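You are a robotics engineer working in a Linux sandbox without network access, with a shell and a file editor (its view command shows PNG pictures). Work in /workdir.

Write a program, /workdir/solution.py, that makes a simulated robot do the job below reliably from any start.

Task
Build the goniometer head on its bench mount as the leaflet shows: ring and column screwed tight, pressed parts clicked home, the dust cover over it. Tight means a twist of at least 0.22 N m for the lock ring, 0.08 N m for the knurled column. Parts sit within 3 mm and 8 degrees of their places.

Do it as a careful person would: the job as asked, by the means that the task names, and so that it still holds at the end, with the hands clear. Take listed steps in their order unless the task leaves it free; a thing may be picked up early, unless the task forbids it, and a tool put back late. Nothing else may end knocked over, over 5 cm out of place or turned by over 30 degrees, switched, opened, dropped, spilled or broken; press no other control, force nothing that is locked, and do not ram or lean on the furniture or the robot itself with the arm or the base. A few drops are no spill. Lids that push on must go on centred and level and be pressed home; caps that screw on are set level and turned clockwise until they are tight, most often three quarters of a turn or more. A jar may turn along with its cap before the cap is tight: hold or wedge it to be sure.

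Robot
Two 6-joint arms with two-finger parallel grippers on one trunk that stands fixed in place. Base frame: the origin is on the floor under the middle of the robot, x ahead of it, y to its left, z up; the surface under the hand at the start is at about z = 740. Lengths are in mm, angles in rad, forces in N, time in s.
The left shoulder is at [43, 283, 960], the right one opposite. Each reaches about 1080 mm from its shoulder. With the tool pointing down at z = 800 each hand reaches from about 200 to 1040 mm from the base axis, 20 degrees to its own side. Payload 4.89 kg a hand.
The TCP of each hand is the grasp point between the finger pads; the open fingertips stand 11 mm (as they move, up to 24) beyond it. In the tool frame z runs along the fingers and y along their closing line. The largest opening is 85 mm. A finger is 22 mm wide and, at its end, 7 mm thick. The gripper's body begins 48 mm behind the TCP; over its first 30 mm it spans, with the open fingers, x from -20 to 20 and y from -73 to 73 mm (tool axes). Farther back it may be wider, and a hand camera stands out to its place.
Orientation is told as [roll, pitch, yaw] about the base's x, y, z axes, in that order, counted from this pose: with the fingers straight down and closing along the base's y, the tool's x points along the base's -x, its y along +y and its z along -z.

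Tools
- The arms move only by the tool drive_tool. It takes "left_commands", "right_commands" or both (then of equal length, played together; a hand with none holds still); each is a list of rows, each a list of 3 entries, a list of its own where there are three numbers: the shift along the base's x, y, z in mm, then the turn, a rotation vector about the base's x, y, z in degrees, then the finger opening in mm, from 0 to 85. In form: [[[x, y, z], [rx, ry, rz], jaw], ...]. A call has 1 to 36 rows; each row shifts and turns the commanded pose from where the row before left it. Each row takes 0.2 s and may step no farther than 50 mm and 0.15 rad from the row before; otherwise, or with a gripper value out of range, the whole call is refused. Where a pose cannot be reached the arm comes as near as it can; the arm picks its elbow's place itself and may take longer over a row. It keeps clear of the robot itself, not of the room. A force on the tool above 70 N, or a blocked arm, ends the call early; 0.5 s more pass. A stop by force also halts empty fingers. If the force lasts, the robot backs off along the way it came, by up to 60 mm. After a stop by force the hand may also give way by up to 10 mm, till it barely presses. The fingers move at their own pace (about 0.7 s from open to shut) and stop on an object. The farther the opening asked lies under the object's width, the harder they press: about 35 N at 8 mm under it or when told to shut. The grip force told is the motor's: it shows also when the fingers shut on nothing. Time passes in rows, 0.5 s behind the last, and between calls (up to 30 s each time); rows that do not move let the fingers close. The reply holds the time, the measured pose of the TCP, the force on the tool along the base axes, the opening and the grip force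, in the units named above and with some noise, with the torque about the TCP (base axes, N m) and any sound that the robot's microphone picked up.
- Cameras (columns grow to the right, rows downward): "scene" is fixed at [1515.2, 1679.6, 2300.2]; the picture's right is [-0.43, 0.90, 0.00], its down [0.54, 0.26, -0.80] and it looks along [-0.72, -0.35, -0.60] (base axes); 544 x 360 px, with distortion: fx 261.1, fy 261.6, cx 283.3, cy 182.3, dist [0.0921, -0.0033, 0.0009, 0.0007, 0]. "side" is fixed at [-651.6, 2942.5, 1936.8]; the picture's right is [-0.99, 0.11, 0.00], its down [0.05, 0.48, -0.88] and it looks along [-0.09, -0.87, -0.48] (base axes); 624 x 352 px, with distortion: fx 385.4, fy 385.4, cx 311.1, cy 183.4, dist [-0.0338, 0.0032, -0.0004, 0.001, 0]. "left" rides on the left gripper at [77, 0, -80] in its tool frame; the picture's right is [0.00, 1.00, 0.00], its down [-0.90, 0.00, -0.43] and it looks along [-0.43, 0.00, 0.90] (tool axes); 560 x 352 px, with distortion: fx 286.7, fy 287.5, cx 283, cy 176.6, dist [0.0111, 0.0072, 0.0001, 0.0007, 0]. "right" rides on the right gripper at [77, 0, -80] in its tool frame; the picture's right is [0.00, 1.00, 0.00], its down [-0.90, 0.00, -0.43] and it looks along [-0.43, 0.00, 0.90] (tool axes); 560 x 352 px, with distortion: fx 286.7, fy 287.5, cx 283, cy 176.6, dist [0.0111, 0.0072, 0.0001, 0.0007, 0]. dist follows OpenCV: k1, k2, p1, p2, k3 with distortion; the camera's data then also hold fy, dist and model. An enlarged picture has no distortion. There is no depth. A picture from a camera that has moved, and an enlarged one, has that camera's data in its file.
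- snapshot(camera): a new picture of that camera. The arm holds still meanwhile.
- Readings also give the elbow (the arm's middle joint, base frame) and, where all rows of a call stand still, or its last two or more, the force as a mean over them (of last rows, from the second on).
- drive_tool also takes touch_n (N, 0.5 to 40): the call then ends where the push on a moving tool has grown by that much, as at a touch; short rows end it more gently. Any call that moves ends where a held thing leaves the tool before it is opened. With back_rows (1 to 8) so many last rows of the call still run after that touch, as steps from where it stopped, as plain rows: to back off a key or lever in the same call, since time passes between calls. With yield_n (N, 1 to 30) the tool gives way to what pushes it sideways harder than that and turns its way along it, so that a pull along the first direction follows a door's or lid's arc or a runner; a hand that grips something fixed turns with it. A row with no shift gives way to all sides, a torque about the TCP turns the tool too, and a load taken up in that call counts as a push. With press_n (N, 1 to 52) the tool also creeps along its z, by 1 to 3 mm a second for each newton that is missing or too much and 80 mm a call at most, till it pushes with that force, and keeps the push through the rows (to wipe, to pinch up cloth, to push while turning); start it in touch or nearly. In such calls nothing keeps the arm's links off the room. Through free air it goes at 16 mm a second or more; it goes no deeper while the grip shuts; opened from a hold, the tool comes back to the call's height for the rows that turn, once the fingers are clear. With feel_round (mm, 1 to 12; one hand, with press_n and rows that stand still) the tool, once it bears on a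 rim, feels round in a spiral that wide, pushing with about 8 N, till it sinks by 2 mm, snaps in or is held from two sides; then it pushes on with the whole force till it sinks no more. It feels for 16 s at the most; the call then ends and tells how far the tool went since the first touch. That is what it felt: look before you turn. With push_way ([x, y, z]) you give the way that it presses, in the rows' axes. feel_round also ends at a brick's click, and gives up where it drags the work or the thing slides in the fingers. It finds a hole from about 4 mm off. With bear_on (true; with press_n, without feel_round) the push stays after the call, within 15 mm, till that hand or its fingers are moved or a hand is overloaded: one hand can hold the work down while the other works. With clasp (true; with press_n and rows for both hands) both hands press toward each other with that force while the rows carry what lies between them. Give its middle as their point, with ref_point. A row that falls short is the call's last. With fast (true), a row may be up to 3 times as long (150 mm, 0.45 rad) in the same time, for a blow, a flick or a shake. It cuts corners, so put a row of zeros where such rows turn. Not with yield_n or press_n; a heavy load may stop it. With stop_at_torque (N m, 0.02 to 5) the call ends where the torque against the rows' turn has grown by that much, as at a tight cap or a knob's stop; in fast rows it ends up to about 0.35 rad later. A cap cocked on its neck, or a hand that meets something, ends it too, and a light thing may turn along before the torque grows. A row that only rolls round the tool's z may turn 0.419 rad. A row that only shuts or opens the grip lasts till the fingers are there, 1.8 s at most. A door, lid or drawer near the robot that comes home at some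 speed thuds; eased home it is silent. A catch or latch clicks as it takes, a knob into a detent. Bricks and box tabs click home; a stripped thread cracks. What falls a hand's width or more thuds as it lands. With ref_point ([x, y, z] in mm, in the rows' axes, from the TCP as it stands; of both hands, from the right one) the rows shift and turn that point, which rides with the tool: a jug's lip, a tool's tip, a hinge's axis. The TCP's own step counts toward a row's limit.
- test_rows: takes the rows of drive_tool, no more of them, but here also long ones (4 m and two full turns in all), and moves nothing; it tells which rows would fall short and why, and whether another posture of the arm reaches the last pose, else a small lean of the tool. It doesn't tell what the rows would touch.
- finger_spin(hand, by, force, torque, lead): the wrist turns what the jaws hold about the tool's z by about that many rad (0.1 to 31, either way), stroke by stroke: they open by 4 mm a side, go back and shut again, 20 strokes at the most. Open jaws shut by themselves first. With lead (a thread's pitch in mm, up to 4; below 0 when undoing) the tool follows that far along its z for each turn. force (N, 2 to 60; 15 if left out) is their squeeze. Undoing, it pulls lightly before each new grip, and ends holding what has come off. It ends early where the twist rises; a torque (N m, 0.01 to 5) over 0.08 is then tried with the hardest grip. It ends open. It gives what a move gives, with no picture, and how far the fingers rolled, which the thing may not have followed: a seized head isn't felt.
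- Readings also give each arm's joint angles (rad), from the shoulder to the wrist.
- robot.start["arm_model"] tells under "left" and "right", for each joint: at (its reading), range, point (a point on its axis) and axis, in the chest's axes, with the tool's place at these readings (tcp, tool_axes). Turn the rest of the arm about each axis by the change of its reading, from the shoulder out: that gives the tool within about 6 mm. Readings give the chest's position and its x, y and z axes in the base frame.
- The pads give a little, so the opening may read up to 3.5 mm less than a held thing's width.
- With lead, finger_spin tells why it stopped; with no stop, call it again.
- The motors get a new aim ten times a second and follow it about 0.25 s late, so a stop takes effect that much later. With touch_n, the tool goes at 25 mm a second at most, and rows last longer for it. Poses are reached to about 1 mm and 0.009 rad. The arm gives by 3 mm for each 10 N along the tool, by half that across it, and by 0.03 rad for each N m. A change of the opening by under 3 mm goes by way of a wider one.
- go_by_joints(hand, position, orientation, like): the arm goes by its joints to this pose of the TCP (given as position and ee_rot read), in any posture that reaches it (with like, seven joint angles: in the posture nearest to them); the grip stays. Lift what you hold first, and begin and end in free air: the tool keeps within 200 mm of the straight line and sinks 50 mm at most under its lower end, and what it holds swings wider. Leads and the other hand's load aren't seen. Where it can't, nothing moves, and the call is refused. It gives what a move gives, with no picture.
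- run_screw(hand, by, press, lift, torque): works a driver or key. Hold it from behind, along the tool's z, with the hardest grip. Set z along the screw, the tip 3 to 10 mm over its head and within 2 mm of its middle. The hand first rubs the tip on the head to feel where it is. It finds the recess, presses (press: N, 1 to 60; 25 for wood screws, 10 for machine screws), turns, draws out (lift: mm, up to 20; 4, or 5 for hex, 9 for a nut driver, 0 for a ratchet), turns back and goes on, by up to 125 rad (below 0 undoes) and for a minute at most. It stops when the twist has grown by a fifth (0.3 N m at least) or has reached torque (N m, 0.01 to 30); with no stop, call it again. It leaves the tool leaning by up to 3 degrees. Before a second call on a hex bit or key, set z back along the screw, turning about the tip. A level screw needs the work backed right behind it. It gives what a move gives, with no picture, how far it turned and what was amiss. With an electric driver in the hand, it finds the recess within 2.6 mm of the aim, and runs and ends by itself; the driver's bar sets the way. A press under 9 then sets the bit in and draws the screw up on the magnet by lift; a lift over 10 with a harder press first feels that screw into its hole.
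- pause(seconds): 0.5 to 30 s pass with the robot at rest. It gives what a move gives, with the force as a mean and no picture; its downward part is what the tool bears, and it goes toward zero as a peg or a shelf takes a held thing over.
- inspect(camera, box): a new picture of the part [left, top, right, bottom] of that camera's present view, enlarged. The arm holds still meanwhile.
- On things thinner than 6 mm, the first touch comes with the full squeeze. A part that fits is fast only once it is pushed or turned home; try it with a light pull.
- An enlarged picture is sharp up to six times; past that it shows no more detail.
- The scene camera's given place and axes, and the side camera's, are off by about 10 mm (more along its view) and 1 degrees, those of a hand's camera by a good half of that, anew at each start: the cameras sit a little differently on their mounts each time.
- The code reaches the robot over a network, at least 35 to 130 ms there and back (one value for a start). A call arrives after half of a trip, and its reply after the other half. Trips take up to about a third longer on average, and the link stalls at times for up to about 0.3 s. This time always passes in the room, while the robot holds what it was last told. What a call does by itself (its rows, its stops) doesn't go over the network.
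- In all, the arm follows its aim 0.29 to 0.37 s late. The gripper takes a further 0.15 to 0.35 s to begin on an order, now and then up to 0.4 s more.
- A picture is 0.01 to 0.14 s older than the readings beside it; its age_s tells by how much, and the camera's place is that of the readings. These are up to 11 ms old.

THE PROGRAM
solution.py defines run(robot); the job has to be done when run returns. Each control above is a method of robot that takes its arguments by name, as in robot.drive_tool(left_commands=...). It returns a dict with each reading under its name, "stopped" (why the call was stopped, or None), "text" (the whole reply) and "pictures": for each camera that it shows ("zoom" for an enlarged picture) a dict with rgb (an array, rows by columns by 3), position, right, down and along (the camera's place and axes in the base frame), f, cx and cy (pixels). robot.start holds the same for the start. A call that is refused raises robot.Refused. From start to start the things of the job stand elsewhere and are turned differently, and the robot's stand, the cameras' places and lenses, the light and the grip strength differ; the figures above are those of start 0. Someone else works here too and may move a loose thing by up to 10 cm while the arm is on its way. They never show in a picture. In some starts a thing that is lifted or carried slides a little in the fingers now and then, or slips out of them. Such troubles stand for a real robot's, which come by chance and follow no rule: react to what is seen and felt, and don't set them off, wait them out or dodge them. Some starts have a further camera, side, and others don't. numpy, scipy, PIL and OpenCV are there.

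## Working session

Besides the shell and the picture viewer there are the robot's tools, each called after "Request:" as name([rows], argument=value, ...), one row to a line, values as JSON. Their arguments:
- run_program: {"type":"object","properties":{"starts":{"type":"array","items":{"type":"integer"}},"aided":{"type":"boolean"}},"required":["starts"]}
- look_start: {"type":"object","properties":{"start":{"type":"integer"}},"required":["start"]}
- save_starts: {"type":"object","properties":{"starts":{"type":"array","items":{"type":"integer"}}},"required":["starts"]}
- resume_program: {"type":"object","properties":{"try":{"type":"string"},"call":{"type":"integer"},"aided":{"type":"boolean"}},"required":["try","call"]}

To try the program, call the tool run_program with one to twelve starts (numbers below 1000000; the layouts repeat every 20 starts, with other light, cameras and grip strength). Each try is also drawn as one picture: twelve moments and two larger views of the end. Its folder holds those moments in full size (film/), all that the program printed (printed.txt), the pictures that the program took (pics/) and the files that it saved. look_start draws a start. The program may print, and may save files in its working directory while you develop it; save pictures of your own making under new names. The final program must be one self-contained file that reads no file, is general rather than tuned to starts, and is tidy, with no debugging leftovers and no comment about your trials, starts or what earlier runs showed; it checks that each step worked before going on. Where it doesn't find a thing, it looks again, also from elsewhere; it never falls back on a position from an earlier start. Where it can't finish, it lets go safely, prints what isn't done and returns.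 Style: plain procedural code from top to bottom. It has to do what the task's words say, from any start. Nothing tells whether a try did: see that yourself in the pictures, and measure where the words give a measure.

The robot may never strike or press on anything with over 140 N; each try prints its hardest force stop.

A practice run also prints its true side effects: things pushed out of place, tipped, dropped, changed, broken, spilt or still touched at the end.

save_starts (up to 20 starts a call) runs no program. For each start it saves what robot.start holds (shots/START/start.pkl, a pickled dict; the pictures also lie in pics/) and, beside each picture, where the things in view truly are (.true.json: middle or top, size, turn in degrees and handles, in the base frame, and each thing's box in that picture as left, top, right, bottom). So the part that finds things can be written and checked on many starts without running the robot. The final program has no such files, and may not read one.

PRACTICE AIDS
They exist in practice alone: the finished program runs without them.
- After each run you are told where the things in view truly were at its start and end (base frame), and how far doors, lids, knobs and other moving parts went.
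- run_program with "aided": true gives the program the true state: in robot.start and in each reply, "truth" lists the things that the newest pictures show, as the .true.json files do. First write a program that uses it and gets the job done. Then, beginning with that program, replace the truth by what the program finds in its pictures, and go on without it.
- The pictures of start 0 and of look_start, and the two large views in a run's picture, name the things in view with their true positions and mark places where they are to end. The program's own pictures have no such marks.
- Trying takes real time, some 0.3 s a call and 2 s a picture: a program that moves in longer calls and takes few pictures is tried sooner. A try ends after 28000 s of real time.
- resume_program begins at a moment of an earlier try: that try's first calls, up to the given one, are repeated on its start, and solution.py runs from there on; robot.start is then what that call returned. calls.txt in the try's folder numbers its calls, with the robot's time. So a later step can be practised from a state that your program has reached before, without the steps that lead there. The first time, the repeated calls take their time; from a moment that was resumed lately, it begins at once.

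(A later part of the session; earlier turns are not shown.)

```bash
cd /workdir && cat src/c_finding.py
```

```text
# ---------------------------------------------------------------- what is where

scenery = {}   # board, leaflet
built = {}     # the mount and what is fitted to it
loose = {}     # parts that lie about
RESTING = (20, 20, 0.005, 5e-4, 5e-4, 1)   # a fit's slack for a part that can only shift and turn on its support


def kind_of(name):
    return name.rstrip("12")


def ground(points):
    """Height of the table, the board and its fittings, or the mount, under these points."""
    heights = np.full(len(points), TABLE_Z)
    if "board" in scenery:
        local = put(inv(scenery["board"]), points)[:, :2]
        x, y = local.T
        for low, high in SHAPES["board"]["bounds"]:
            heights[(x > low[0]) & (x < high[0]) & (y > low[1]) & (y < high[1])] = BOARD_Z + high[2]
        distance = norm(points[:, :2] - built["mount"][:2, 3], axis=1)
        heights[distance < 55] = BOARD_Z + 12
        heights[distance < 35] = BOARD_Z + 20
    return heights


def settled(shape, T, rounds=3):
    """The pose in which a part comes to rest near this one."""
    for _ in range(rounds):
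        points, middle = put(T, shape["points"][::2]), put(T, shape["middle"])
        lifts = np.c_[points[:, :2] - middle[:2], ground(points) - points[:, 2]]
        faces = ConvexHull(np.vstack([lifts, [0, 0, -999]])).equations
        faces = faces[faces[:, 2] > 0.05]
        a, b, c, d = faces[np.argmax(faces[:, 3] / faces[:, 2])]
        T = frame(z=-d / c) @ turned(onto([0, 0, 1], [a, b, c]), middle) @ T
    return T


def resting_ways(kind):
    """The orientations in which a part can lie on a flat surface, upright first."""
    shape = SHAPES[kind]
    if "ways" not in shape:
        starts = ((145, 0), (72, 0)) if kind in ROUND else ((90, 90), (90, 180), (90, 270), (166, 90))
        shape["ways"] = []
        for tilt, yaw in ((0, 0), (90, 0), (166, 0), *starts):
            T = settled(shape, pitched(tilt) @ frame(yaw=yaw), 6)
            T[:3, 3] -= put(T, shape["middle"]) * [1, 1, 0] + [0, 0, TABLE_Z]
            if kind not in ROUND or all(abs(tilt_of(T) - tilt_of(other)) > 6 for other in shape["ways"]):
                shape["ways"].append(T)
    return shape["ways"]


def near_step(shape, T):
    return np.ptp(ground(put(T, shape["middle"]) + ring_of(16) * (shape["radius"] + 3))) > 0


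def tipped(shape, T, shifts):
    """The different poses in which a part could rest here if the steps lay a little aside."""
    poses = [settled(shape, T)]
    for shift in np.vstack([ring_of(4) * length for length in shifts]) if near_step(shape, T) else ():
        pose = frame(*-shift) @ settled(shape, frame(*shift) @ T)
        if all(norm(rotation_of(pose @ inv(other))) > 0.015 * max(shifts) for other in poses):
            poses.append(pose)
    return poses


def guesses(kind, view, pixel, upright):
    """Poses in which a part of this kind would show at that pixel."""
    shape, poses = SHAPES[kind], []
    if kind == "mount":
        return [frame(*on_plane(view, pixel, BOARD_Z + 12)[:2], BOARD_Z)]
    if kind == "cover" and upright:
        knob = on_plane(view, pixel, BOARD_Z + 155)
        return [turned(0.16 * a, knob) @ frame(*knob[:2], BOARD_Z - 3) for a in [np.zeros(3), *ring_of(8)]]
    if kind == "cover":
        knob = on_plane(view, pixel, BOARD_Z + 39)
        return [settled(shape, frame(*knob, yaw) @ pitched(90) @ frame(z=-150), 1) for yaw in range(0, 360, 4)]
    for way in resting_ways(kind)[:1] if upright else resting_ways(kind)[1:]:
        spot = on_plane(view, pixel, BOARD_Z + put(way, shape["middle"])[2])
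        symmetric = kind in ROUND and abs(way[2, 2]) > 0.99
        for yaw in range(0, 1 if symmetric else 180 if kind == "upper" and upright else 360, 12):
            T = frame(*spot[:2], ground(spot[None])[0], yaw) @ way
            if near_step(shape, T):
                poses += tipped(shape, T, (2, 4, 6, 9) if symmetric else (7,))
                if symmetric:
                    poses += [frame(z=3) @ turned(0.5 * a, put(T, shape["middle"])) @ T for a in ring_of(4)]
            poses.append(T)
    return poses


def colours(view):
    if "colours" not in view:
        smooth = cv2.GaussianBlur(view["rgb"].astype(np.float32) / 255, (0, 0), 1.2)
        hue, strength, light = cv2.split(cv2.cvtColor(smooth, cv2.COLOR_RGB2HSV))
        window = np.ones((int(42 * view["f"] / max(view["T"][2, 3] - BOARD_Z, 120)) | 1,) * 2, np.uint8)
        shade = light / (cv2.morphologyEx(cv2.blur(light, (7, 7)), cv2.MORPH_CLOSE, window) + 1e-3)
        view["colours"] = dict(
            gold=(hue > 30) & (hue < 52) & (strength > 0.42), orange=(hue > 15) & (hue < 32) & (strength > 0.65),
            red=((hue < 15) | (hue > 345)) & (strength > 0.45), blue=(hue > 205) & (hue < 240) & (strength > 0.42),
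            dark=(shade < 0.58) & (strength < 0.4), black=(light < 0.55 * np.median(light)) & (strength < 0.4),
            grey=(shade > 0.4) & (strength < 0.36), bright=(strength > 0.42) & (light > 0.15))
    return view["colours"]


def silhouette(view, pieces):
    """The pixels covered by (corners, pose) pieces."""
    mask = np.zeros(view["rgb"].shape[:2], np.uint8)
    for corners, T in pieces:
        if put(inv(view["T"]) @ T, corners)[:, 2].min() > 30:
            cv2.fillConvexPoly(mask, cv2.convexHull(project(view, put(T, corners)).astype(np.int32)), 1)
    return mask


def painted(kind, T, view):
    """The pixels where a part would show its colour; of the clear cover, that is the knob."""
    return silhouette(view, [(corners, T) for corners in SHAPES[kind]["corners"][-1 if kind == "cover" else 0:]])


def likeness(kind, T, view):
    """How well a part explains its patch of the picture: its colour inside and not around, and all edges there."""
    shape = SHAPES[kind]
    per_mm = view["f"] / max(put(inv(view["T"]) @ T, shape["middle"])[2], 60)
    body = painted(kind, T, view)
    if body.sum() < 20:
        return 0.0
    x, y, width, height = cv2.boundingRect(body)
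    edge = int(6 * per_mm)
    patch = np.s_[max(y - edge, 0):y + height + edge, max(x - edge, 0):x + width + edge]
    gap = cv2.distanceTransform(1 - body[patch], cv2.DIST_L2, 3) / per_mm
    paint = colours(view)[COLOUR[kind]][patch]
    worth = min(1.0, paint[gap == 0].mean() / 0.6)
    if COLOUR[kind] != "grey":
        around = (gap > 2) & (gap < 5) & (view.get("head", 0 * body)[patch] == 0)
        worth *= np.clip(1.2 - 1.3 * paint[around].sum() / max(around.sum(), 1), 0.1, 1)
    drawn = np.ones_like(body)
    pixels = project(view, visible_edges(shape, T, view, 9999)[0])
    worth *= inside(view, project(view, put(T, shape["points"]))).mean() ** 3
    drawn[tuple(np.round(pixels[inside(view, pixels)]).astype(int).T[::-1])] = 0
    near = cv2.distanceTransform(drawn[patch], cv2.DIST_L2, 3) < 1 + 0.7 * shape["step"] * per_mm
    strong = (norm(np.dstack([g[patch] for g in gradients(view)]), axis=2) - 0.03).clip(0, 0.08) * (gap < 3)
    return worth * (strong * near).sum() / max(strong.sum(), 1e-6)


def spots(kind, view):
    """Places, not explained by known things, round which this kind of part may lie: (worth, pixel, point)."""
    height = BOARD_Z + (155 if kind == "cover" else 12)
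    per_mm = view["f"] / max(view["T"][2, 3] - height, 100)
    disc = cv2.getStructuringElement(cv2.MORPH_ELLIPSE, (2 * int(3 * per_mm) + 1,) * 2)
    colour, known = COLOUR[kind], list(view["fingers"])
    if kind not in ("mount", "cover"):
        for name, T in {**scenery, **built, **loose}.items():
            if colour in ("grey", "dark") or name == "leaflet":
                known += [(c, T) for c in SHAPES[kind_of(name)]["corners"][int(name in ("board", "cover")):]]
    taken = silhouette(view, known)
    if colour == "grey":
        rim = silhouette(view, [(SHAPES["board"]["corners"][0], scenery["board"])])
        taken |= colours(view)["bright"] | cv2.morphologyEx(rim, cv2.MORPH_GRADIENT, disc[::2, ::2])
        edges = (norm(np.dstack(gradients(view)), axis=2) - 0.025).clip(0, 0.05) * (1 - cv2.dilate(taken, disc))
        worth = cv2.GaussianBlur(edges * 50, (0, 0), 12 * per_mm)
    else:
        mask = cv2.morphologyEx((1 - taken) & colours(view)[colour], cv2.MORPH_OPEN, disc)
        sigma = per_mm * dict(mount=30, ring=17, cover=8).get(kind, 0.45 * SHAPES[kind]["radius"])
        worth = cv2.GaussianBlur(mask.astype(np.float32), (0, 0), sigma)
    window = np.ones((int(20 * per_mm) | 1,) * 2, np.uint8)
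    peaks = ((worth >= cv2.dilate(worth, window)) & (worth > 0.15)).astype(np.uint8)
    pixels = cv2.connectedComponentsWithStats(cv2.dilate(peaks, disc))[3][1:]
    return [(worth[int(v), int(u)], np.array([u, v]), on_plane(view, (u, v), height)) for u, v in pixels]


def may_lie_at(point, kind):
    if kind == "mount":
        return True
    if norm(point[:2]) > 1060:
        return False
    x, y, _ = put(inv(scenery["leaflet"]), point) if "leaflet" in scenery else (-99, 0, 0)
    return norm(point[:2] - built["mount"][:2, 3]) > 30 and (x < (40 if kind == "cover" else 8) or abs(y) > 215)


def refined(kind, T, views):
    """Fits a guess of a loose part. Returns how well it matches, and the pose."""
    shape = SHAPES[kind]
    if kind == "mount":
        around = project(views[0], put(T, ring_of(360) * -46.5 + [0, 0, 12])).astype(np.float32)
        light = cv2.remap(views[0]["rgb"], around[None], None, cv2.INTER_LINEAR)[0].sum(1)
        label = np.argmax(np.convolve(np.tile(light, 3), np.ones(37), "same")[360:720])
        T, match = fit(shape, T @ frame(yaw=label), views, (20, 20, 8, 0.002, 0.002, 1))
    elif kind == "cover":
        T, match = fit(shape, T, views, (20, 20, 1, 0.1, 0.1, 0.1), (8, 5, 3, 2, 1.2, 1.2))
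    else:
        T, match = fit(shape, T, views, (20, 20, 0.1, 0.02, 0.02, 1), (3, 2, 1.2))
        T, match = max((fit(shape, pose, views, RESTING, (1.5, 1.0, 0.6, 0.6)) for pose in tipped(shape, T, (1, 2.5))),
                       key=lambda f: f[1] - 0.03 * put(f[0], shape["middle"])[2])
    return match * np.mean([likeness(kind, T, view) for view in views]), T


def notched(T, view):
    """Above zero where the upper slide's groove shows in its ends, below zero where it shows in its sides."""
    T, total = fit(SHAPES["upper"], T, [view], (3, 3, 0.005, 5e-4, 5e-4, 0.01))[0], 0.0
    patch = np.array(list(itertools.product([15], (-2, 0, 2), (1.2, 2.2, 3.2))))
    for quarter in range(4):
        face = T @ frame(yaw=90 * quarter)
        sight = put(inv(face), view["T"][:3, 3]) - [15, 0, 0]
        pixels = project(view, put(face, [patch + [0, y, 0] for y in (0, -11, 11)])).astype(np.float32)
        if sight[0] > 0.15 * norm(sight) and inside(view, pixels).all():
            shades = cv2.remap(view["rgb"], pixels, None, cv2.INTER_LINEAR).mean(1) + 10
            hues = shades / shades.sum(1, keepdims=True)
            contrast = norm(hues[1:] - hues[0], axis=1).min() + 0.2 * abs(np.log(shades[1:].sum(1) / shades[0].sum())).min()
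            total += (-1) ** quarter * sight[0] / norm(sight) * (min(contrast, 0.14) - 0.06)
    return total


def likeliest(kind, T, views, slack):
    """Fits a pose and settles which way round the part lies, among the ways that look almost the same."""
    shape, poses = SHAPES[kind], [T]
    if kind in ("ring", "pin", "cup"):
        lying = abs(T[2, 2]) < 0.5
        across = np.cross([0, 0, 1], T[:3, 2]) if lying else T[:3, 0]
        middle = [0, 0, 18 if kind == "pin" and lying else shape["points"][:, 2].max() / 2]
        poses.append(turned(np.pi * across / norm(across), put(T, middle)) @ T)
    if kind == "upper":
        poses += [T @ frame(z=12, yaw=yaw) @ pitched(180) for yaw in (0, 90)] + [T @ frame(yaw=90)] * (tilt_of(T) > 120)
    tries = [fit(shape, pose, views, slack, (1.5, 1.0, 0.6, 0.4, 0.4)) for pose in poses]
    T, match = max(tries, key=lambda f: support(shape, f[0], views) + (20 if kind == "upper" else 4) * (f is tries[0]))
    if kind == "upper" and tilt_of(T) < 120 and sum(notched(T, view) for view in views) < -0.007:
        T = T @ frame(yaw=90)
    return T, match


def propped(shape, T, views):
    """The pose or, where that explains two views far better, one in which the part leans on something."""
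    starts = [T] + [frame(z=2) @ turned(0.25 * a, put(T, shape["middle"])) @ T for a in ring_of(4)]
    free = max((fit(shape, start, views, (20, 20, 2, 0.3, 0.3, 1))[0] for start in starts), key=lambda F: support(shape, F, views))
    better = support(shape, T, views) < 0.7 * support(shape, free, views)
    return free if better and norm(onto(T[:3, 2], free[:3, 2])) > 0.07 else T


def keyed(T, views):
    """The base's pose, turned to where the views show its key."""
    for turns in (range(0, 360, 3), np.arange(-4, 4.1, 0.5)):
        T = max((T @ frame(yaw=yaw) for yaw in turns), key=lambda pose: support(KEY, pose, views))
    return T


def sightings(kind, views, upright, near=None):
    """What looks like this kind of part, as (match, kind, pose). Near a given place, all views count at once."""
    together = near is not None
    like, reach = ("cup", 130) if kind == "cover" and not upright else (kind, 45)   # a fallen cover's knob looks like the cup
    places = [(worth, pixel, view) for view in views[:1 if together else None] for worth, pixel, point in spots(like, view)
              if may_lie_at(point, like) and (near is None or norm(point[:2] - near[:2]) < reach)]
    most = 60 if like == "cover" else 6 if COLOUR[kind] == "grey" else 12
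    shape, found = SHAPES[kind], []
    roughs = [(locate(shape, guesses(kind, view, pixel, upright), view, min(0.8 * shape["radius"], 24)), view)
              for _, pixel, view in sorted(places, key=lambda place: -place[0])[:most]]
    for rough, view in sorted(roughs, key=lambda r: -r[0][0][0])[:4 if kind in ("cover", "mount") else None]:
        for worth, T in rough[:4]:
            if worth > max(0.1, 0.75 * rough[0][0]):
                match, T = refined(kind, T, views if together else [view])
                found.append((match * (1 if upright else 0.85), kind, T))
    return found


def all_sightings(kind, views, near=None):
    """Sightings of a part standing and, where there is room for doubt, lying."""
    found = sightings(kind, views, True, near)
    doubtful = max([match for match, _, _ in found], default=0) < 0.3
    if kind == "cover":
        doubtful &= "sample" in built   # it can only have fallen over in its turn
    else:
        doubtful |= near is not None or SHAPES[kind]["radius"] < 20
    return found + sightings(kind, views, False, near) if doubtful else found


def stitched(tiles):
    """One view from four enlarged pictures taken from the same place, evened out in brightness."""
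    images = []
    for i, tile in enumerate(tiles):
        height, width = tile["rgb"].shape[:2]
        shift = tiles[0]["centre"] - tile["centre"] - (i % 2 * width, i // 2 * height)
        images.append(cv2.warpAffine(tile["rgb"].astype(np.float32) + 1, np.c_[np.eye(2), shift], (width, height),
                                     borderMode=cv2.BORDER_REPLICATE))
    rows = [np.hstack([a, b * np.median(a[:, -3] / b[:, 2], axis=0)]) for a, b in (images[:2], images[2:])]
    whole = np.vstack([rows[0], rows[1] * np.median(rows[0][-3] / rows[1][2], axis=0)])
    return dict(tiles[0], rgb=whole.clip(0, 255).astype(np.uint8))


def find_scenery(views):
    mount = built["mount"]
    scenery["board"] = fit(SHAPES["board"], mount, views, (20, 20, 0.01, 1e-4, 1e-4, 0.1), (6, 4, 2.5, 1.5, 1))[0]
    shape, most = SHAPES["leaflet"], 40
    for view in views:
        poses = [mount @ frame(x, y, TABLE_Z - BOARD_Z, yaw) for x in (180, 210, 240) for y in range(-150, 151, 30)
                 for yaw in (-2, 0, 2)]
        poses = [T for T in poses if inside(view, project(view, put(T, shape["points"]))).sum() > 40]
        for _, T in locate(shape, poses, view, 17, 1.2)[:12] if poses else ():
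            T, match = fit(shape, T, views, (20, 20, 0.01, 1e-4, 1e-4, 0.1), (4, 2.5, 1.5, 1.2))
            matched = match ** 2 * sum(len(measure(shape, T, v, 1)[0]) for v in views)
            if matched > most and put(inv(mount), T[:3, 3])[0] > 162:
                scenery["leaflet"], most = T, matched
    return most
```

```bash
cd /workdir && cat src/d_motion.py src/e_looking.py
```

```text
# ---------------------------------------------------------------- the arms

SIDE = dict(left=1, right=-1)
DOWN = np.diag([-1.0, 1, -1, 1])   # the tool pointing down
UP = np.array([0, 0, 1.0])
GIVE = np.array([0.15, 0.15, 0.42])   # mm that the arm gives for each newton
now = {}       # the robot and its newest readings
aim = {}       # each hand's commanded pose
jaw = {}       # and opening
seating = {}   # how each camera sits on its gripper
held = {}      # the part in the fingers: name, hand, width, and its pose in the tool frame


class Setback(Exception):
    """A step has failed, and the part at hand has to be looked for anew."""


def ask(control, **arguments):
    now.update(getattr(now["robot"], control)(**arguments))
    heard = now["text"].partition("heard:")[2]
    now["snaps"] += heard.count("snap") + heard.count("click") - heard.count("pop")
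    if held and now[held["hand"] + "_opening"] < held["width"] - 5:
        hand = held["hand"]
        aim[hand] = pose_of(hand)
        held.clear()
        raise Setback("it has left the fingers")


def pose_of(hand):
    T = frame(*now[hand + "_position"])
    T[:3, :3] = Rotation.from_euler("xyz", now[hand + "_ee_rot"]).as_matrix()
    return T @ DOWN


def force_on(hand):
    return np.array(now[hand + "_contact_force"])


def arm_at(hand, angles):
    """The tool's pose and each joint's point and axis at these joint angles."""
    model, T, joints = now["arm_model"][hand], frame(*now["chest position"]), []
    for point, axis, angle in zip(np.array(model["point"]), np.array(model["axis"]), angles - model["at"]):
        joints.append((put(T, point), T[:3, :3] @ axis))
        T = T @ turned(axis * angle, point)
    tool = frame(*model["tcp"])
    tool[:3, :3] = np.transpose(model["tool_axes"])
    return T @ tool, *np.transpose(joints, (1, 0, 2))


def angles_for(hand, T):
    """The joint angles that give a tool pose with the elbow up, or None where that is out of reach."""
    model = now["arm_model"][hand]
    angles = np.array(model["at"], float)
    angles[6] -= SIDE[hand] * math.radians(yaw_of(inv(arm_at(hand, angles)[0]) @ T))
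    for _ in range(25):
        tool, points, axes = arm_at(hand, angles)
        error = np.r_[(T[:3, 3] - tool[:3, 3]) / 300, rotation_of(T @ inv(tool))]
        if norm(error) < 0.003:
            angles[6] = math.radians(wrapped(math.degrees(angles[6])))
            low, high = np.transpose(model["range"]) + np.outer([1, -1], [0.1, 0.1, -1, 0.25, 0.1, 0.1, 0.06])
            return angles if (angles > low).all() and (angles < high).all() and math.sin(angles[5]) > 0.35 else None
        J = np.c_[np.cross(axes, tool[:3, 3] - points) / 300, axes].T
        step = J.T @ np.linalg.solve(J @ J.T + 1e-3 * np.eye(6), error)
        angles += step / max(1, 2 * np.abs(step).max())
    return None


def way(hand, start, goal, step=45, turn=0.14):
    """Poses along the straight way to a goal, with the wrist going round the way that its range allows."""
    swing = onto(start[:3, 2], goal[:3, 2])
    twist = yaw_of(inv(turned(swing) @ start) @ goal)
    ends = [angles_for(hand, T) for T in (start, goal)] if abs(twist) > 20 else [None, None]
    if ends[1] is not None:
        roll = ends[1][6] - (now[hand + "_joint angles"] if ends[0] is None else ends[0])[6]
        twist += 360 * round((-SIDE[hand] * math.degrees(roll) - twist) / 360)
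    shift = goal[:3, 3] - start[:3, 3]
    count = 1 + int(max(norm(shift) / step, math.hypot(norm(swing), math.radians(twist)) / turn))
    poses = [turned(swing * k, start[:3, 3]) @ start @ frame(yaw=twist * k) for k in np.arange(1, count + 1) / count]
    return [frame(*(shift * (i + 1) / count)) @ T for i, T in enumerate(poses)]


def drive(hand, poses, rest=0, **options):
    """Takes the tool through these poses, a row each, and rests. False if it was stopped or fell short."""
    poses = [aim[hand], *poses]
    poses += poses[-1:] * rest
    rows = [[(b[:3, 3] - a[:3, 3]).tolist(), np.degrees(rotation_of(b @ inv(a))).tolist(), float(jaw[hand])]
            for a, b in zip(poses, poses[1:])]
    for first in range(0, len(rows), 36):
        ask("drive_tool", **{hand + "_commands": rows[first:first + 36]}, **options)
        if now["stopped"] or "out of reach" in now["text"]:
            aim[hand] = pose_of(hand)
            return False
    aim[hand], felt = poses[-1], frame(*(-force_on(hand) * GIVE)) @ pose_of(hand)
    if "press_n" in options or rest > 1 and norm(felt[:3, 3] - aim[hand][:3, 3]) > 2.2:
        aim[hand] = felt
    return True


def move(hand, goal, step=45, rest=0, **options):
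    return drive(hand, way(hand, aim[hand], goal, step), rest, **options)


def shift(hand, by, step=10, rest=0, **options):
    return move(hand, frame(*by) @ aim[hand], step, rest, **options)


def set_jaw(hand, opening):
    if abs(opening - jaw[hand]) > 0.1:
        jaw[hand] = opening
        drive(hand, [], 1)


def home_in(hand, goal, point=(0, 0, 0), within=(0.45, 0.45, 1.2)):
    """Nudges the tool, in free air, until a point that rides with it is where the goal pose puts it."""
    for attempt in range(4):
        error = put(goal, point) - put(pose_of(hand), point)
        if norm(error / within) < 1 + 0.25 * attempt or norm(force_on(hand)) > 4:
            break
        shift(hand, error * 0.7, rest=2)
    aim[hand] = frame(*(put(pose_of(hand), point) - put(goal, point))) @ goal


def relax(hand, across=np.zeros(3)):
    """Gives way, except along the given direction, until the tool hardly bears on anything."""
    for _ in range(3):
        force = force_on(hand) - (force_on(hand) @ across) * across
        if norm(force) < 2.8:
            break
        shift(hand, force * GIVE, rest=2)


# ---------------------------------------------------------------- keeping clear

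def skin(shape):
    """Points all over a shape."""
    if "skin" not in shape:
        step, points = 2.5 * shape["step"], [shape["points"]]
        for planes, (low, high) in zip(shape["hulls"], shape["bounds"]):
            grid = np.mgrid[tuple(slice(a, b + step, step) for a, b in zip(low, high))].reshape(3, -1).T
            outside = grid @ planes[:, :3].T + planes[:, 3]
            near = np.abs(outside.max(1)) < 0.6 * step
            grid = grid[near] - outside[near].max(1)[:, None] * planes[outside[near].argmax(1), :3]
            points.append(grid[(grid @ planes[:, :3].T + planes[:, 3]).max(1) < 0.1])
        shape["skin"] = np.vstack(points)
    return shape["skin"]


def obstacles(*without):
    """Rows of x, y, z and the berth to give that point, for everything that stands on the table."""
    rows = [np.zeros((0, 4))]
    for name, T in {**scenery, **built, **loose}.items():
        if name not in without:
            points = put(T, skin(SHAPES[kind_of(name)]))
            if name == "board":
                edges = put(T, SHAPES[name]["points"])
                points = np.vstack([points[points[:, 2] > BOARD_Z + 0.5], edges[edges[:, 2] > BOARD_Z - 0.5]])
            berth = dict(cover=6, leaflet=7).get(name, 1.5 if name in built or name == "board" else 2.5)
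            rows.append(np.c_[points, np.full(len(points), berth)])
    return np.vstack(rows)


def clearance(T, boxes, cloud):
    """The least gap between boxes that ride with the tool and the obstacles or the ground."""
    corners = put(T, corners_of(boxes).reshape(-1, 3))
    near = ((cloud[:, :3] > corners.min(0) - 30) & (cloud[:, :3] < corners.max(0) + 30)).all(1)
    points = put(inv(T), cloud[near, :3])
    gaps = [(norm(points - points.clip(b[::2], b[1::2]), axis=1) - cloud[near, 3]).min(initial=30) for b in boxes]
    return min(*gaps, (corners[:, 2] - ground(corners)).min())


def arm_fits(hand, T, cloud):
    """Whether the arm reaches a pose with its wrist and forearm clear of everything."""
    angles = angles_for(hand, T)
    if angles is None or T[2, 2] > -0.6 and T[0, 2] > 0.3:   # leaning far back, the hand would meet the forearm
        return False
    chain = arm_at(hand, angles)[1][3:]
    balls = np.vstack([np.linspace(a, b, 8) for a, b in zip(chain, chain[1:])])
    cloud = cloud[cloud[:, 2] > balls[:, 2].min() - 75][::3]
    if balls[:, 2].min() < BOARD_Z + 75 or (balls[:, 1] * SIDE[hand]).min() < -230:
        return False
    if "board" in scenery and balls[:, 1].min() < scenery["board"][1, 3] - WALL + 92:
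        return False
    return (norm(balls[:, None] - cloud[:, :3], axis=2).T > np.interp(range(24), (18, 23), (72, 52))).all()


def outline(hand, opening):
    """The hand and its load as boxes in the tool frame."""
    if held.get("hand") != hand:
        return hand_boxes(opening, opening)
    points = put(held["pose"], SHAPES[kind_of(held["name"])]["points"])
    return np.vstack([hand_boxes(held["width"], held["width"]), np.c_[points.min(0), points.max(0)].ravel()])


def at_least(T, z):
    return frame(z=max(0, z - T[2, 3])) @ T


def cleared(hand, T, gap):
    """The pose, raised as far as is needed to leave this gap round the hand."""
    boxes, cloud = outline(hand, 85), obstacles()
    while clearance(T, boxes, cloud) < gap:
        T = frame(z=10) @ T
    return T


def high_above(T):
    """A pose far above this one, with the tool pointing down."""
    return at_least(turned(onto(T[:3, 2], -UP), T[:3, 3]) @ T, 1040)


def travel(hand, goal, opening=None, rest=3, lowest=950):
    """Goes up, across and down to a goal. A load is carried no higher than is safe."""
    cloud, start = obstacles(), aim[hand]
    boxes = outline(hand, max(now[hand + "_opening"], opening or 0))
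    for level in range(830 if held else lowest, 1120, 30):
        stops = [start, at_least(start, level), at_least(goal, level), goal]
        across = way(hand, *stops[1:3], 25)
        if all(clearance(T, boxes, cloud) > 10 for T in across) and all(arm_fits(hand, T, cloud) for T in across[::-3]):
            break
    else:
        stops = [start, at_least(start, 950), high_above(start), high_above(goal), at_least(goal, 950), goal]
    legs = [way(hand, a, b, 25 if held else 45) if norm(a - b) > 1e-6 else [] for a, b in zip(stops, stops[1:])]
    arrived = True
    if opening is not None and abs(opening - jaw[hand]) > 0.1:
        arrived = drive(hand, legs.pop(0))
        jaw[hand] = opening
    if not (arrived and drive(hand, [T for leg in legs for T in leg[:] + leg[-1:]], rest)):
        raise Setback("the arm was stopped on its way")


def park(hand):
    goal = frame(430, 420 * SIDE[hand], 1060) @ DOWN
    if norm(aim[hand] - goal) > 5:
        travel(hand, goal, 85, rest=0)


def make_way_for(hand):
    park("right" if hand == "left" else "left")


# ---------------------------------------------------------------- looking

ORDER = ("base", "ring", "rail", "lower", "pin1", "upper", "pin2", "column", "cup", "sample", "cover")
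ALIKE = (("cover",), ("sample",), ("lower",), ("upper",), ("ring", "column"), ("pin", "cup"), ("base", "rail"))
VANTAGES = itertools.cycle(((0, 0), (55, -50), (20, 70), (-40, -130), (-40, 130)))   # each survey looks from elsewhere
leads = []         # sightings from the last survey that have not been looked into
false_leads = []   # places where there was nothing to grip


def picture(hand, box):
    ask("inspect", camera=hand, box=[int(round(edge)) for edge in box])
    return view_of(now["pictures"]["zoom"], pose_of(hand), seating[hand], now[hand + "_opening"])


def look_at(hand, points, border):
    """An enlarged picture that holds these points and a border (mm) round them."""
    lens = now["lenses"][hand]
    height, width = lens["rgb"].shape[:2]
    points = put(inv(pose_of(hand) @ CAMERA @ seating[hand]), np.reshape(points, (-1, 3)))
    depths = points[:, 2:].clip(30)
    pixels = np.vstack([(points[:, :2] + side * border) / depths * lens["f"] + (lens["cx"], lens["cy"]) for side in (-1, 1)])
    half = np.array([1.6, 1]) * np.clip(max(np.ptp(pixels, axis=0) / [1.6, 1]), height / 6, height - 4) / 2
    middle = np.clip((pixels.min(0) + pixels.max(0)) / 2, half, (width, height) - half)
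    return picture(hand, np.r_[middle - half, middle + half])


def middle_of(name, T):
    return put(T, SHAPES[kind_of(name)]["middle"])


def photograph_table():
    """Pictures from high above: per place its hand, a wide view and four enlarged tiles."""
    shots, (dx, dy) = [], next(VANTAGES)
    for x in (687, 437):
        for hand in sorted(SIDE, key=lambda hand: SIDE[hand] * aim[hand][1, 3]):
            travel(hand, frame(x + dx, SIDE[hand] * 200 + dy, 1060) @ DOWN, 85)
        for hand in SIDE:
            height, width = now["lenses"][hand]["rgb"].shape[:2]
            tiles = [picture(hand, (u, v, u + 184, v + 115)) for v in (0, 115) for u in (99, 283)]
            shots.append((hand, picture(hand, (0, 0, width, height - 2)), stitched(tiles)))
    return shots


def calibrate_camera(hand):
    """Looks at the mount from several places to learn how the camera sits on the gripper."""
    make_way_for(hand)
    s, views = SIDE[hand], []
    for x, y, z, yaw in ((-90, 130, 260, 0), (10, 0, 260, 0), (0, -130, 260, 0), (0, 0, 105, 60), (0, 0, 85, -30), (0, 0, 85, -120)):
        goal = frame(*built["mount"][:3, 3]) @ frame(x, s * y, z, s * yaw) @ DOWN
        travel(hand, cleared(hand, goal, 15), 85, lowest=830)
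        views.append(look_at(hand, put(built["mount"], ring_of(12) * 55 + [0, 0, 12]), 12))
    offset, mount, match = calibrate(views, built["mount"])
    if match > 0.4:
        seating[hand], built["mount"] = seating[hand] @ offset, mount
    return match > 0.4


def note_place(name, T):
    for other in [other for other, there in loose.items() if norm(middle_of(other, there) - middle_of(name, T)) < 11]:
        del loose[other]
    loose[name] = T


def crowded(name, T):
    """Whether something else on the map takes up this place."""
    room = 0.75 * (min(SHAPES[kind_of(name)]["radius"], 40) + 10)
    return any(norm(middle_of(name, T) - middle_of(*other)) < room for other in loose.items())


def take_stock(shots):
    """Gives each missing part the best sighting that is not something else."""
    for kinds in ALIKE:
        wanted = [name for name in ORDER if kind_of(name) in kinds and name not in {**built, **loose}]
        views = [wide if kinds == ("cover",) else sharp for _, wide, sharp in shots]
        found = [f for kind in dict.fromkeys(map(kind_of, wanted)) for f in all_sightings(kind, views)]
        for match, kind, T in sorted(found, key=lambda f: -f[0]):
            middle = middle_of(kind, T)
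            if match > (0.17 if kind == "cover" else 0.08) and all(norm(middle - place) > 12 for place in false_leads):
                leads.append((kind, T))
                free = [name for name in wanted if kind_of(name) == kind and name not in loose]
                if free and not crowded(kind, T):
                    loose[free[0]] = T


def survey():
    """Maps the table anew. The cover is tall enough to be in the way, so the search goes on until it is on the map."""
    before = dict(loose)
    loose.clear()
    leads[:] = [(kind_of(name), T) for name, T in before.items()]
    for _ in range(3):
        take_stock(photograph_table())
        for name, T in before.items():
            if name not in loose and not crowded(name, T):
                loose[name] = T
        if "cover" in loose:
            break


def get_bearings():
    """Finds the mount, calibrates both cameras on it and maps the table."""
    for _ in range(3):
        shots = photograph_table()
        mounts = sightings("mount", [view for shot in shots for view in shot[1:]], True)
        if not mounts:
            continue
        mount = max(mounts, key=lambda f: f[0])[2]
        built["mount"] = scenery["board"] = frame(*mount[:2, 3], BOARD_Z, yaw_of(mount))
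        covers = sightings("cover", [wide for _, wide, _ in shots], True)
        if covers:
            loose["cover"] = max(covers, key=lambda f: f[0])[2]
        before = dict(seating)
        if all(calibrate_camera(hand) or calibrate_camera(hand) for hand in SIDE):
            for hand, *views in shots:
                for view in views:
                    view["T"] = view["T"] @ inv(before[hand]) @ seating[hand]
            find_scenery([view for shot in shots for view in shot[1:]])
            loose.clear()
            take_stock(shots)
            if "cover" not in loose:
                survey()
            return True
    return False


def view_from_above(hand, point, size, offsets):
    """A picture of a spot from the first of these places that is in reach and has a free sight of it."""
    cloud, choices = obstacles(), []
    for (x, y), z in itertools.product(offsets, (990, 1045)):
        goal = frame(point[0] + x, point[1] + y * SIDE[hand], z) @ DOWN
        if clearance(goal, outline(hand, 85), cloud) > 12 and arm_fits(hand, goal, cloud):
            eye = (goal @ CAMERA)[:3, 3]
            along = (cloud[:, :3] - point) @ (eye - point) / norm(eye - point)
            aside = norm(np.cross(cloud[:, :3] - point, eye - point), axis=1) / norm(eye - point)
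            choices.append((((along > 25) & (aside < size) & (cloud[:, 2] > point[2] + 12)).any(), len(choices), goal))
            if not choices[-1][0]:
                break
    if not choices:
        raise Setback("there is no place to look from")
    travel(hand, min(choices)[2], 85)
    return look_at(hand, point, size + 16)


def two_views(point, size):
    hand = "left" if point[1] > 0 else "right"
    make_way_for(hand)
    return [view_from_above(hand, point, size, offsets) for offsets in (
        ((-60, -90), (-60, 90), (-85, 0), (40, -170), (40, 170)), ((30, 30), (0, 60), (-30, 60), (-70, 80)))][::-1]


def screened(view, name):
    """The view with the fitted parts and the load counted as things that hide the named one."""
    blockers = [(SHAPES[kind_of(other)]["hulls"], T) for other, T in built.items() if other != name]
    if held:
        blockers.append((SHAPES[kind_of(held["name"])]["hulls"], pose_of(held["hand"]) @ held["pose"]))
    gradients(view)
    head = silhouette(view, [(corners, T) for other, T in built.items() for corners in SHAPES[kind_of(other)]["corners"]])
    return dict(view, blockers=view["blockers"] + blockers, head=head)


def possible(kind, T):
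    """Whether a loose part can have this pose: above the ground, outside the head, and not in a fitted part's place."""
    points = put(T, SHAPES[kind]["points"])
    gaps = [points[:, 2] - ground(points)]
    for name, there in built.items():
        gaps += [(put(inv(there), points) @ planes[:, :3].T + planes[:, 3]).max(1) for planes in SHAPES[kind_of(name)]["hulls"]]
        if kind_of(name) == kind and norm(middle_of(name, there) - middle_of(kind, T)) < 9:
            return False
    return (np.min(gaps, axis=0) < -1.5).mean() < 0.04


def any_pose(name, views, points, radius):
    """Looks round some points for a part in any pose, whatever it leans on. Returns the pose, or None."""
    kind, free, found = kind_of(name), (20, 20, 20, 0.3, 0.3, 1), []
    shape, views = SHAPES[kind], [screened(view, name) for view in views]
    if kind in ROUND:
        turns = [frame(yaw=yaw) @ pitched(tilt) for tilt in range(0, 181, 15) for yaw in range(0, 360 if tilt % 180 else 1, 12)]
    else:
        turns = [turned(lean) @ frame(yaw=yaw) @ way for way in resting_ways(kind) for yaw in range(0, 360, 12)
                 for lean in [np.zeros(3), *ring_of(6) * 0.3]]
    for point, (first, second) in itertools.product(points, (views, views[::-1])):
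        poses = [frame(*(point - middle_of(name, T))) @ T for T in turns]
        for _, T in locate(shape, poses, dict(first, blockers=[]), radius, 0.7)[:12]:
            sight = middle_of(name, T) - first["T"][:3, 3]
            T = locate(shape, [frame(*(sight * far / norm(sight))) @ T for far in range(-32, 49, 4)], second, 3)[0][1]
            T, match = fit(shape, T, views, free, (3, 2, 1.2, 0.8, 0.6, 0.6))
            if possible(kind, T):
                found.append((match * np.mean([likeness(kind, T, view) for view in views]), T))
    match, T = max(found, key=lambda f: f[0], default=(0, None))
    if match < 0.2:
        return None
    T = likeliest(kind, T, views, free)[0]
    resting = fit(shape, settled(shape, T), views, RESTING)[0]
    T = resting if support(shape, resting, views) > 0.8 * abs(support(shape, T, views)) else T
    return keyed(T, views) if kind == "base" else T


def identify(kind, T):
    """Looks closely at a sighting from two sides. Returns the kind and pose of what lies there, or None."""
    point, size = middle_of(kind, T), SHAPES[kind]["radius"]
    views = two_views(point, size)
    wanted = {kind_of(name) for name in ORDER if name not in built}
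    match, again = refined(kind, locate(SHAPES[kind], [T], views[0], 10)[0][1], views)
    found = [(0.9 * match, kind, again)]
    for other in next(kinds for kinds in ALIKE if kind in kinds):
        if other in wanted:
            found += all_sightings(other, views, point)
    found = [f for f in found if norm(middle_of(f[1], f[2]) - point) < size + 8]
    if max([match for match, _, _ in found], default=0) < 0.12:
        T = None if kind == "cover" else any_pose(kind, views, [point], size + 8)
        return None if T is None else (kind, T)
    _, kind, T = max(found, key=lambda f: f[0])
    if kind != "cover":
        T = propped(SHAPES[kind], likeliest(kind, T, views, RESTING)[0], views)
    return kind, keyed(T, views) if kind == "base" else T


def find(name):
    """Makes sure where a loose part lies, searching the table anew if it is not where it was."""
    kind = kind_of(name)
    for surveys_left in (3, 2, 1, 0):
        places = [loose.pop(name)] if name in loose else []
        places += [T for other, T in leads if other == kind]
        for _ in range(3):
            if not places:
                break
            guess, place = places[0], middle_of(kind, places[0])
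            there = {other: loose.pop(other) for other in list(loose) if norm(middle_of(other, loose[other]) - place) < 11}
            places = [T for T in places if norm(middle_of(kind, T) - place) > 20]
            leads[:] = [lead for lead in leads if norm(middle_of(*lead) - place) > 20]
            seen = identify(kind, guess)
            if seen and seen[0] == kind:
                leads[:] = [lead for lead in leads if lead[0] != kind or name == "pin1"]
                return note_place(name, seen[1])
            if seen:
                note_place(next(other for other in ORDER[::-1] if kind_of(other) == seen[0]), seen[1])
            else:
                loose.update(there)
        if surveys_left:
            survey()
    raise LookupError(name)
```

```bash
cd /workdir && cat src/f_handling.py
```

```text
# ---------------------------------------------------------------- picking up and putting down

# Where a part can be pinched: the turn of the fingers on it (or any turn, or by its ends), its width, the middle of
# the two faces, their half length, their lowest and highest z, and the usual height of the fingertips.
GRIPS = dict(
    base=[("any", 26, (0, 0), 0, 6, 23, 8), ("any", 36, (0, 0), 0, 0, 6, 1), ("ends", 30, (0, 0), 2, -2, 2, -8)],
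    ring=[("any", 50, (0, 0), 0, 0, 16.5, 4.5)],
    rail=[(90, 30, (0, 0), 20, 0, 7, 1), (0, 49.7, (0, 4.25), 15, 0, 7, 1)],
    lower=[(90, 49.7, (-4.25, 0), 15, 0, 12, 2.5), (0, 30, (-4.25, 0), 24, 0, 12, 2.5)],
    upper=[(0, 30, (0, 0), 15, 0, 12, 2.5), (90, 30, (0, 0), 15, 5, 12, 2.5)],
    pin=[("any", 12, (0, 0), 0, 6.7, 29.2, 19.5), ("ends", 30, (0, 0), 2, -2, 2, -8)],
    column=[("any", 21.6, (0, 0), 0, 13, 23.2, 14), ("ends", 30, (0, 0), 2, -2, 2, -8)],
    cup=[("any", 18, (0, 0), 0, 0.5, 13.5, 2), ("ends", 14, (0, 0), 6, -6, 6, -7)],
    sample=[("any", 12, (0, 0), 0, 0.7, 11, 4)],
    cover=[("any", 20, (0, 0), 0, 141, 159, 146)],
    lying_cover=[("any", 78, (0, 0), 0, 105, 141, 117)],
)
SHIFTS = np.arange(-21.0, 22)
IN_FINGERS = (2, 1, 2, 0.005, 0.2, 0.005)   # a fit's slack, in the tool frame, for a part between the pads
tried = []        # the tool's orientations with which the part at hand has been reached for
spots_used = []   # and the places where things have been set aside for its sake


def depth_limits(tool, boxes, cloud):
    """For each shift along the tool's x, how far the tool must stay back along its z (below zero) to touch nothing."""
    x, y, z = put(inv(tool), cloud[:, :3]).T
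    berth, limits = cloud[:, 3], np.zeros(len(SHIFTS))
    for x0, x1, y0, y1, z0, z1 in boxes:
        k = (y > y0 - berth) & (y < y1 + berth) & (z < z1 + berth) & (z > z0 - 45) & (x > x0 - 30) & (x < x1 + 30)
        hit = np.abs(x[k] - SHIFTS[:, None] - (x0 + x1) / 2) < (x1 - x0) / 2 + berth[k]
        limits = np.minimum(limits, np.where(hit, z[k] - z1 - berth[k] / 2, 0).min(1, initial=0))
    corners = (put(tool, corners_of(boxes)) + SHIFTS[:, None, None, None] * tool[:3, 0]).reshape(-1, 3)
    gaps = (corners[:, 2] - ground(corners)).reshape(len(SHIFTS), -1, 8).min(2) - np.where(np.arange(len(boxes)) < 4, 1.2, 8)
    return np.minimum(limits, gaps.min(1) / -tool[2, 2])


def uppermost(T):
    """The direction round a part's axis (degrees) that points most upward."""
    return math.degrees(math.atan2(T[2, 1], T[2, 0]))


def holds(kind, T):
    """The ways to hold a part from above: tool pose in the part's frame, width, face points in the tool frame, lean."""
    for turn, width, (x, y), half, low, high, tips in GRIPS["lying_cover" if kind == "cover" and tilt_of(T) > 50 else kind]:
        faces = np.array([(s, 0, z) for s in np.arange(-half, half + 1, 2) for z in np.arange(low + 0.25, high, 0.5)])
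        if turn == "ends":
            pinches = [frame(0, 0, width / 2, uppermost(T)) @ pitched(90) @ frame(yaw=yaw) for yaw in (90, 270)]
        else:
            yaws = uppermost(T) + np.arange(0, 360, 15) if turn == "any" else (turn, turn + 180)
            pinches = [frame(x, y, 0, yaw) for yaw in yaws]
        for pinch, lean in itertools.product(pinches, range(-180, 180, 15)):
            tool = frame(z=tips + 7) @ pitched(lean) @ DOWN @ frame(z=7 - fingertip(width))
            if (T @ pinch @ tool)[2, 2] < -0.45 and abs((T @ pinch)[2, 1]) < 0.52:
                yield pinch @ tool, width, put(inv(tool), faces), 90 if turn == "ends" else lean


def firmness(faces, width, depths):
    """For each shift, how much of a part's faces lies well between the pads; 1 is plenty."""
    between = (np.abs(faces[:, 0] - SHIFTS[:, None]) < 9.8) & (faces[:, 2] - depths[:, None] < fingertip(width) - 2.2)
    return np.minimum(between.sum(1) / (16 if len(faces) < 50 else 90), 1)


def plan(name, goals, berths=1.0):
    """The best hold that is free at the part and along one of the goals, each a cost and poses that end at it.

    Returns hand, grip, width, opening and goal, or None.
    """
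    kind, T = kind_of(name), loose[name]
    cloud, own = obstacles(name) * [1, 1, 1, berths], put(T, skin(SHAPES[kind]))
    here, there = (cloud[norm(cloud[:, :3] - P[:3, 3], axis=1) < 330] for P in (T, goals[0][1][-1]))
    options, known = [], {}
    for (grip, width, faces, lean), (cost, poses) in itertools.product(holds(kind, T), goals):
        if (poses[-1] @ grip)[2, 2] < -0.33:
            cost += 0.3 * abs(lean) + sum(tilt_of(P) ** 2 / 150 + 0.02 * abs(yaw_of(P)) for P in (T @ grip @ DOWN, poses[-1] @ grip @ DOWN))
            cost += 40 * max(0, 0.6 + (T @ grip @ CAMERA)[2, 2])
            cost += 12 * sum((R * (T @ grip)[:3, :3]).sum() > 2.7 for R in tried[:-1])
            options += [(cost - 0.05 * SIDE[hand] * T[1, 3] - gap, hand, gap, grip, width, faces, poses)
                        for hand in SIDE for gap in (min(12, 85 - width), 6)]
    least, chosen = 999, None
    for cost, hand, gap, grip, width, faces, poses in sorted(options, key=lambda option: option[0]):
        if cost > least:
            break
        start, end = [(w, *(P @ grip).round(1).ravel()) for w, P in ((width + gap, T), (width, poses[-1]))]
        if start not in known:
            wider = own[np.abs(put(inv(T @ grip), own)[:, 1]) > width / 2 + 0.5]
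            known[start] = depth_limits(T @ grip, hand_boxes(width + gap, width), np.vstack([here, np.c_[wider, np.full(len(wider), 1.5)]]))
        if firmness(faces, width, known[start]).max() < 0.4:
            continue
        if end not in known:
            known[end] = np.min([depth_limits(P @ grip, hand_boxes(width + 7, width), there) for P in poses], axis=0)
        depths = np.minimum(known[start], known[end])
        firm = firmness(faces, width, depths)
        costs = cost + 40 * (1 - firm) + 0.3 * np.abs(SHIFTS) + 9999 * (firm < 0.4)
        if costs.min() < least:
            grip = grip @ frame(SHIFTS[costs.argmin()], 0, depths[costs.argmin()])
            for tool in (T @ grip, poses[-1] @ grip, at_least(T @ grip @ frame(z=-40), 950), frame(z=60) @ poses[-1] @ grip):
                key = (hand, *tool[:3, :3].round(1).ravel(), *(tool[:3, 3] // 25))
                if key not in known:
                    known[key] = arm_fits(hand, tool, cloud)
                if not known[key]:
                    break
            else:
                least, chosen = costs.min(), (hand, grip, width, width + gap, poses[-1])
    return chosen


def room_to_lean(spot, cloud):
    """The sides (degrees) from which a hand could reach for this spot at a slant."""
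    tools = {yaw: spot @ frame(z=10, yaw=yaw) @ pitched(47) @ DOWN @ frame(z=-24) for yaw in range(-135, 180, 45)}
    return [yaw for yaw, tool in tools.items() if clearance(tool, hand_boxes(45, 45)[4:], cloud) > 8
            and any(arm_fits(hand, tool, cloud) and arm_fits(hand, at_least(tool, 950), cloud) for hand in SIDE)]


def free_spot(name):
    """A flat place in easy reach, well away from everything else, and the sides from which a hand can lean in there."""
    mount, cloud, radius = built["mount"], obstacles(name), 45 if name == "cover" else SHAPES[kind_of(name)]["radius"] + 8
    low, tall = (cloud[cloud[:, 2] > BOARD_Z + height, :2][::4] for height in (0.5, 60))
    places = []
    for x, y in itertools.product(np.arange(460, mount[0, 3] + 120, 20), np.arange(-340, 341, 20)):
        heights = ground(ring_of(12) * radius + (x, y, 0))
        if np.ptp(heights) == 0 and heights[0] <= BOARD_Z:
            worth = min(norm(low - (x, y), axis=1).min(), radius + 45) - 0.04 * norm(loose[name][:2, 3] - (x, y))
            if name == "cover":
                worth += 0.5 * min(norm(mount[:2, 3] - (x, y)), 230)
            else:
                worth += 0.2 * norm(tall - (x, y), axis=1).min(initial=250) - 0.06 * abs(y) + 25 * (heights[0] == BOARD_Z)
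            places.append((worth - 40 * sum(norm(used - (x, y)) < 50 for used in spots_used), x, y, heights[0]))
    for _, *place in sorted(places, reverse=True):
        sides = room_to_lean(frame(*place), cloud)
        if len(sides) > 1:
            return frame(*place), sides
    raise Setback("there is no free place")


def in_tool_frame(view, hand):
    back = inv(pose_of(hand))
    return dict(view, T=back @ view["T"], blockers=[(hulls, back @ B) for hulls, B in view["blockers"]])


def has_slid(hand):
    """Looks whether the held part sits otherwise in the fingers than when it was picked up, and notes how far down."""
    shape, (pose, before, best) = SHAPES[kind_of(held["name"])], held["at_first"]
    view = in_tool_frame(look_at(hand, put(pose_of(hand) @ pose, shape["points"]), 6), hand)
    looks, match = fit(shape, before, [view], IN_FINGERS)
    if match > 0.65 * best:
        points, normals = visible_edges(shape, before, view)
        if held["name"] == "cover":
            held["pose"] = looks
        if held["name"] == "cover" or np.percentile(np.abs(((put(looks @ inv(before), points) - points) * normals).sum(1)), 85) < 1:
            return False
    slides = [frame(*(-pose_of(hand)[2, :3] * far)) for far in np.arange(-8, 10, 0.5)]
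    held["pose"] = max(slides, key=lambda slide: support(shape, slide @ before, [view])) @ pose
    return True


def withdraw(hand, opening):
    """Opens the fingers and backs off."""
    held.clear()
    set_jaw(hand, min(opening, 85))
    move(hand, aim[hand] @ frame(z=-24), step=6)


def look_again(kind, T, view, slack, radius=0):
    """Corrects the pose of a part from one picture. Returns it with its match; a round part keeps its turn."""
    seen, match = likeliest(kind, T, [view], slack)
    if radius:
        elsewhere = likeliest(kind, locate(SHAPES[kind], [T], view, radius, 0.4)[0][1], [view], slack)
        seen, match = elsewhere if elsewhere[1] > match + 0.08 else (seen, match)
    sight, moved = middle_of(kind, seen) - view["T"][:3, 3], middle_of(kind, seen) - middle_of(kind, T)
    if norm(rotation_of(inv(T) @ seen)) < 0.3:   # a grazing view tells little about the distance along it
        seen = frame(*(-sight * (sight @ moved) / (sight @ (sight * [1, 1, 4])))) @ seen
    return seen @ frame(yaw=-yaw_of(inv(T) @ seen) * (kind in ROUND)), match


def pick(name, hand, grip, width, opening):
    """Grips a part and lifts it. False, with the hand empty, if it lies another way round than it seemed."""
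    kind, planned = kind_of(name), loose[name]
    shape, lean = SHAPES[kind], 0.03 if kind == "cover" else 5e-4
    tried.append((planned @ grip)[:3, :3])
    make_way_for(hand)
    travel(hand, planned @ grip @ frame(z=-40), opening)
    view = look_at(hand, put(planned, shape["points"]), 10)
    T, match = look_again(kind, planned, view, (20, 20, 10 * lean, lean, lean, 1), 7)
    if match < (0.2 if kind == "cover" else 0.4):
        raise Setback("it is not where it was")
    loose[name] = T
    if norm(middle_of(name, T) - middle_of(name, planned)) > (8 if kind == "cover" else 4):
        raise Setback("it has been moved")
    if norm(rotation_of(inv(planned) @ T)) > 0.3:
        return False

    tool = T @ grip
    move(hand, tool @ frame(z=-14), step=15, rest=2)
    home_in(hand, tool @ frame(z=-14), (0, 0, 20), (1, 1, 1.5))
    if move(hand, aim[hand] @ frame(z=13.5), step=4, rest=2, touch_n=4):
        home_in(hand, tool, (0, 0, 20), (1.3, 1.3, 0.7))
    elif put(inv(tool), pose_of(hand)[:3, 3])[2] < -3:
        raise Setback("the fingers met something")
    else:
        move(hand, aim[hand] @ frame(z=-0.7), rest=2)
    set_jaw(hand, 0)
    if not -4 < now[hand + "_opening"] - width < 2.5:
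        false_leads.extend([middle_of(name, T)] * (now[hand + "_opening"] < 3))
        withdraw(hand, opening)
        raise Setback("the fingers did not close on it")

    x, _, z = put(inv(pose_of(hand)), tool[:3, 3])
    gripped = pose_of(hand) @ frame(x, 0, z) @ inv(grip)
    view = look_at(hand, put(gripped, shape["points"]), 6)
    seen, match = look_again(kind, gripped, view, (2, 2, 10 * lean, lean, lean, 0.005))
    if match > 0.3 and norm(rotation_of(inv(gripped) @ seen)) > 0.35:
        loose[name] = seen
        withdraw(hand, opening)
        return False
    pose = inv(pose_of(hand)) @ (seen if match > 0.3 else gripped)
    held.update(name=name, hand=hand, width=width, pose=pose, origin=loose.pop(name),
                at_first=(pose, *fit(shape, pose, [in_tool_frame(view, hand)], IN_FINGERS)))
    shift(hand, 24 * UP, step=6)
    return True


def put_down(hand, goal):
    """Sets the held part down gently in this pose and lets go of it."""
    name = held["name"]
    travel(hand, frame(z=22) @ goal @ inv(held["pose"]), rest=1)
    shift(hand, -10 * UP, step=5, touch_n=5)
    shift(hand, -18 * UP, step=1.5, rest=2, touch_n=2.5)
    relax(hand)
    loose[name] = settled(SHAPES[kind_of(name)], pose_of(hand) @ held["pose"])
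    withdraw(hand, held["width"] + 7)


def take(name, goals_for):
    """Picks a part up so that it can be brought to one of its goals. Returns hand and goal, or None if no hold is free."""
    for _ in range(4):
        goals = goals_for(name)
        chosen = goals and (plan(name, goals) or plan(name, goals, 0.4))
        if not chosen:
            return None
        if pick(name, *chosen[:4]):
            return chosen[0], chosen[4]
    raise Setback("it is not clear how it lies")


def resting_goals(name):
    """Ways to leave a part at a free place: upright, at a slant from which it drops upright, or lying in easy reach."""
    kind, (spot, sides) = kind_of(name), free_spot(name)
    shape, ways, goals = SHAPES[kind], resting_ways(kind), []
    spins = (0, 90, 180, 270)
    if kind in ROUND:
        spins = 180 - uppermost(loose[name]) + np.arange(0, 360, 45 if tilt_of(loose[name]) > 155 else 360)
    for spin, slant in itertools.product(spins, (0, 15, 30, 45)):
        T = pitched(slant) @ frame(yaw=spin)
        points, middle = put(T, shape["points"]), put(T, shape["middle"])
        foot = points[points[:, 2].argmin()]
        if slant == 0 or foot[0] - middle[0] > 0.17 * (middle[2] - foot[2]):
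            T = frame(*-middle[:2], 2.5 * (slant > 0) - foot[2]) @ T
            goals += [(slant, [spot @ frame(yaw=yaw) @ T]) for yaw in range(0, 360, 45)]
    for lying in [ways[1] @ frame(yaw=spin) for spin in spins] if kind in ROUND else ways[1:]:
        goals += [(120 - 60 * lying[2, 2] + 0.1 * abs(yaw), [spot @ frame(yaw=yaw) @ lying]) for yaw in sides]
    return goals


def set_aside(name):
    """Moves a part to a free place. False if it can't be gripped."""
    taken = take(name, resting_goals)
    if taken:
        spots_used.append(middle_of(name, taken[1])[:2])
        put_down(*taken)
    return taken is not None
```

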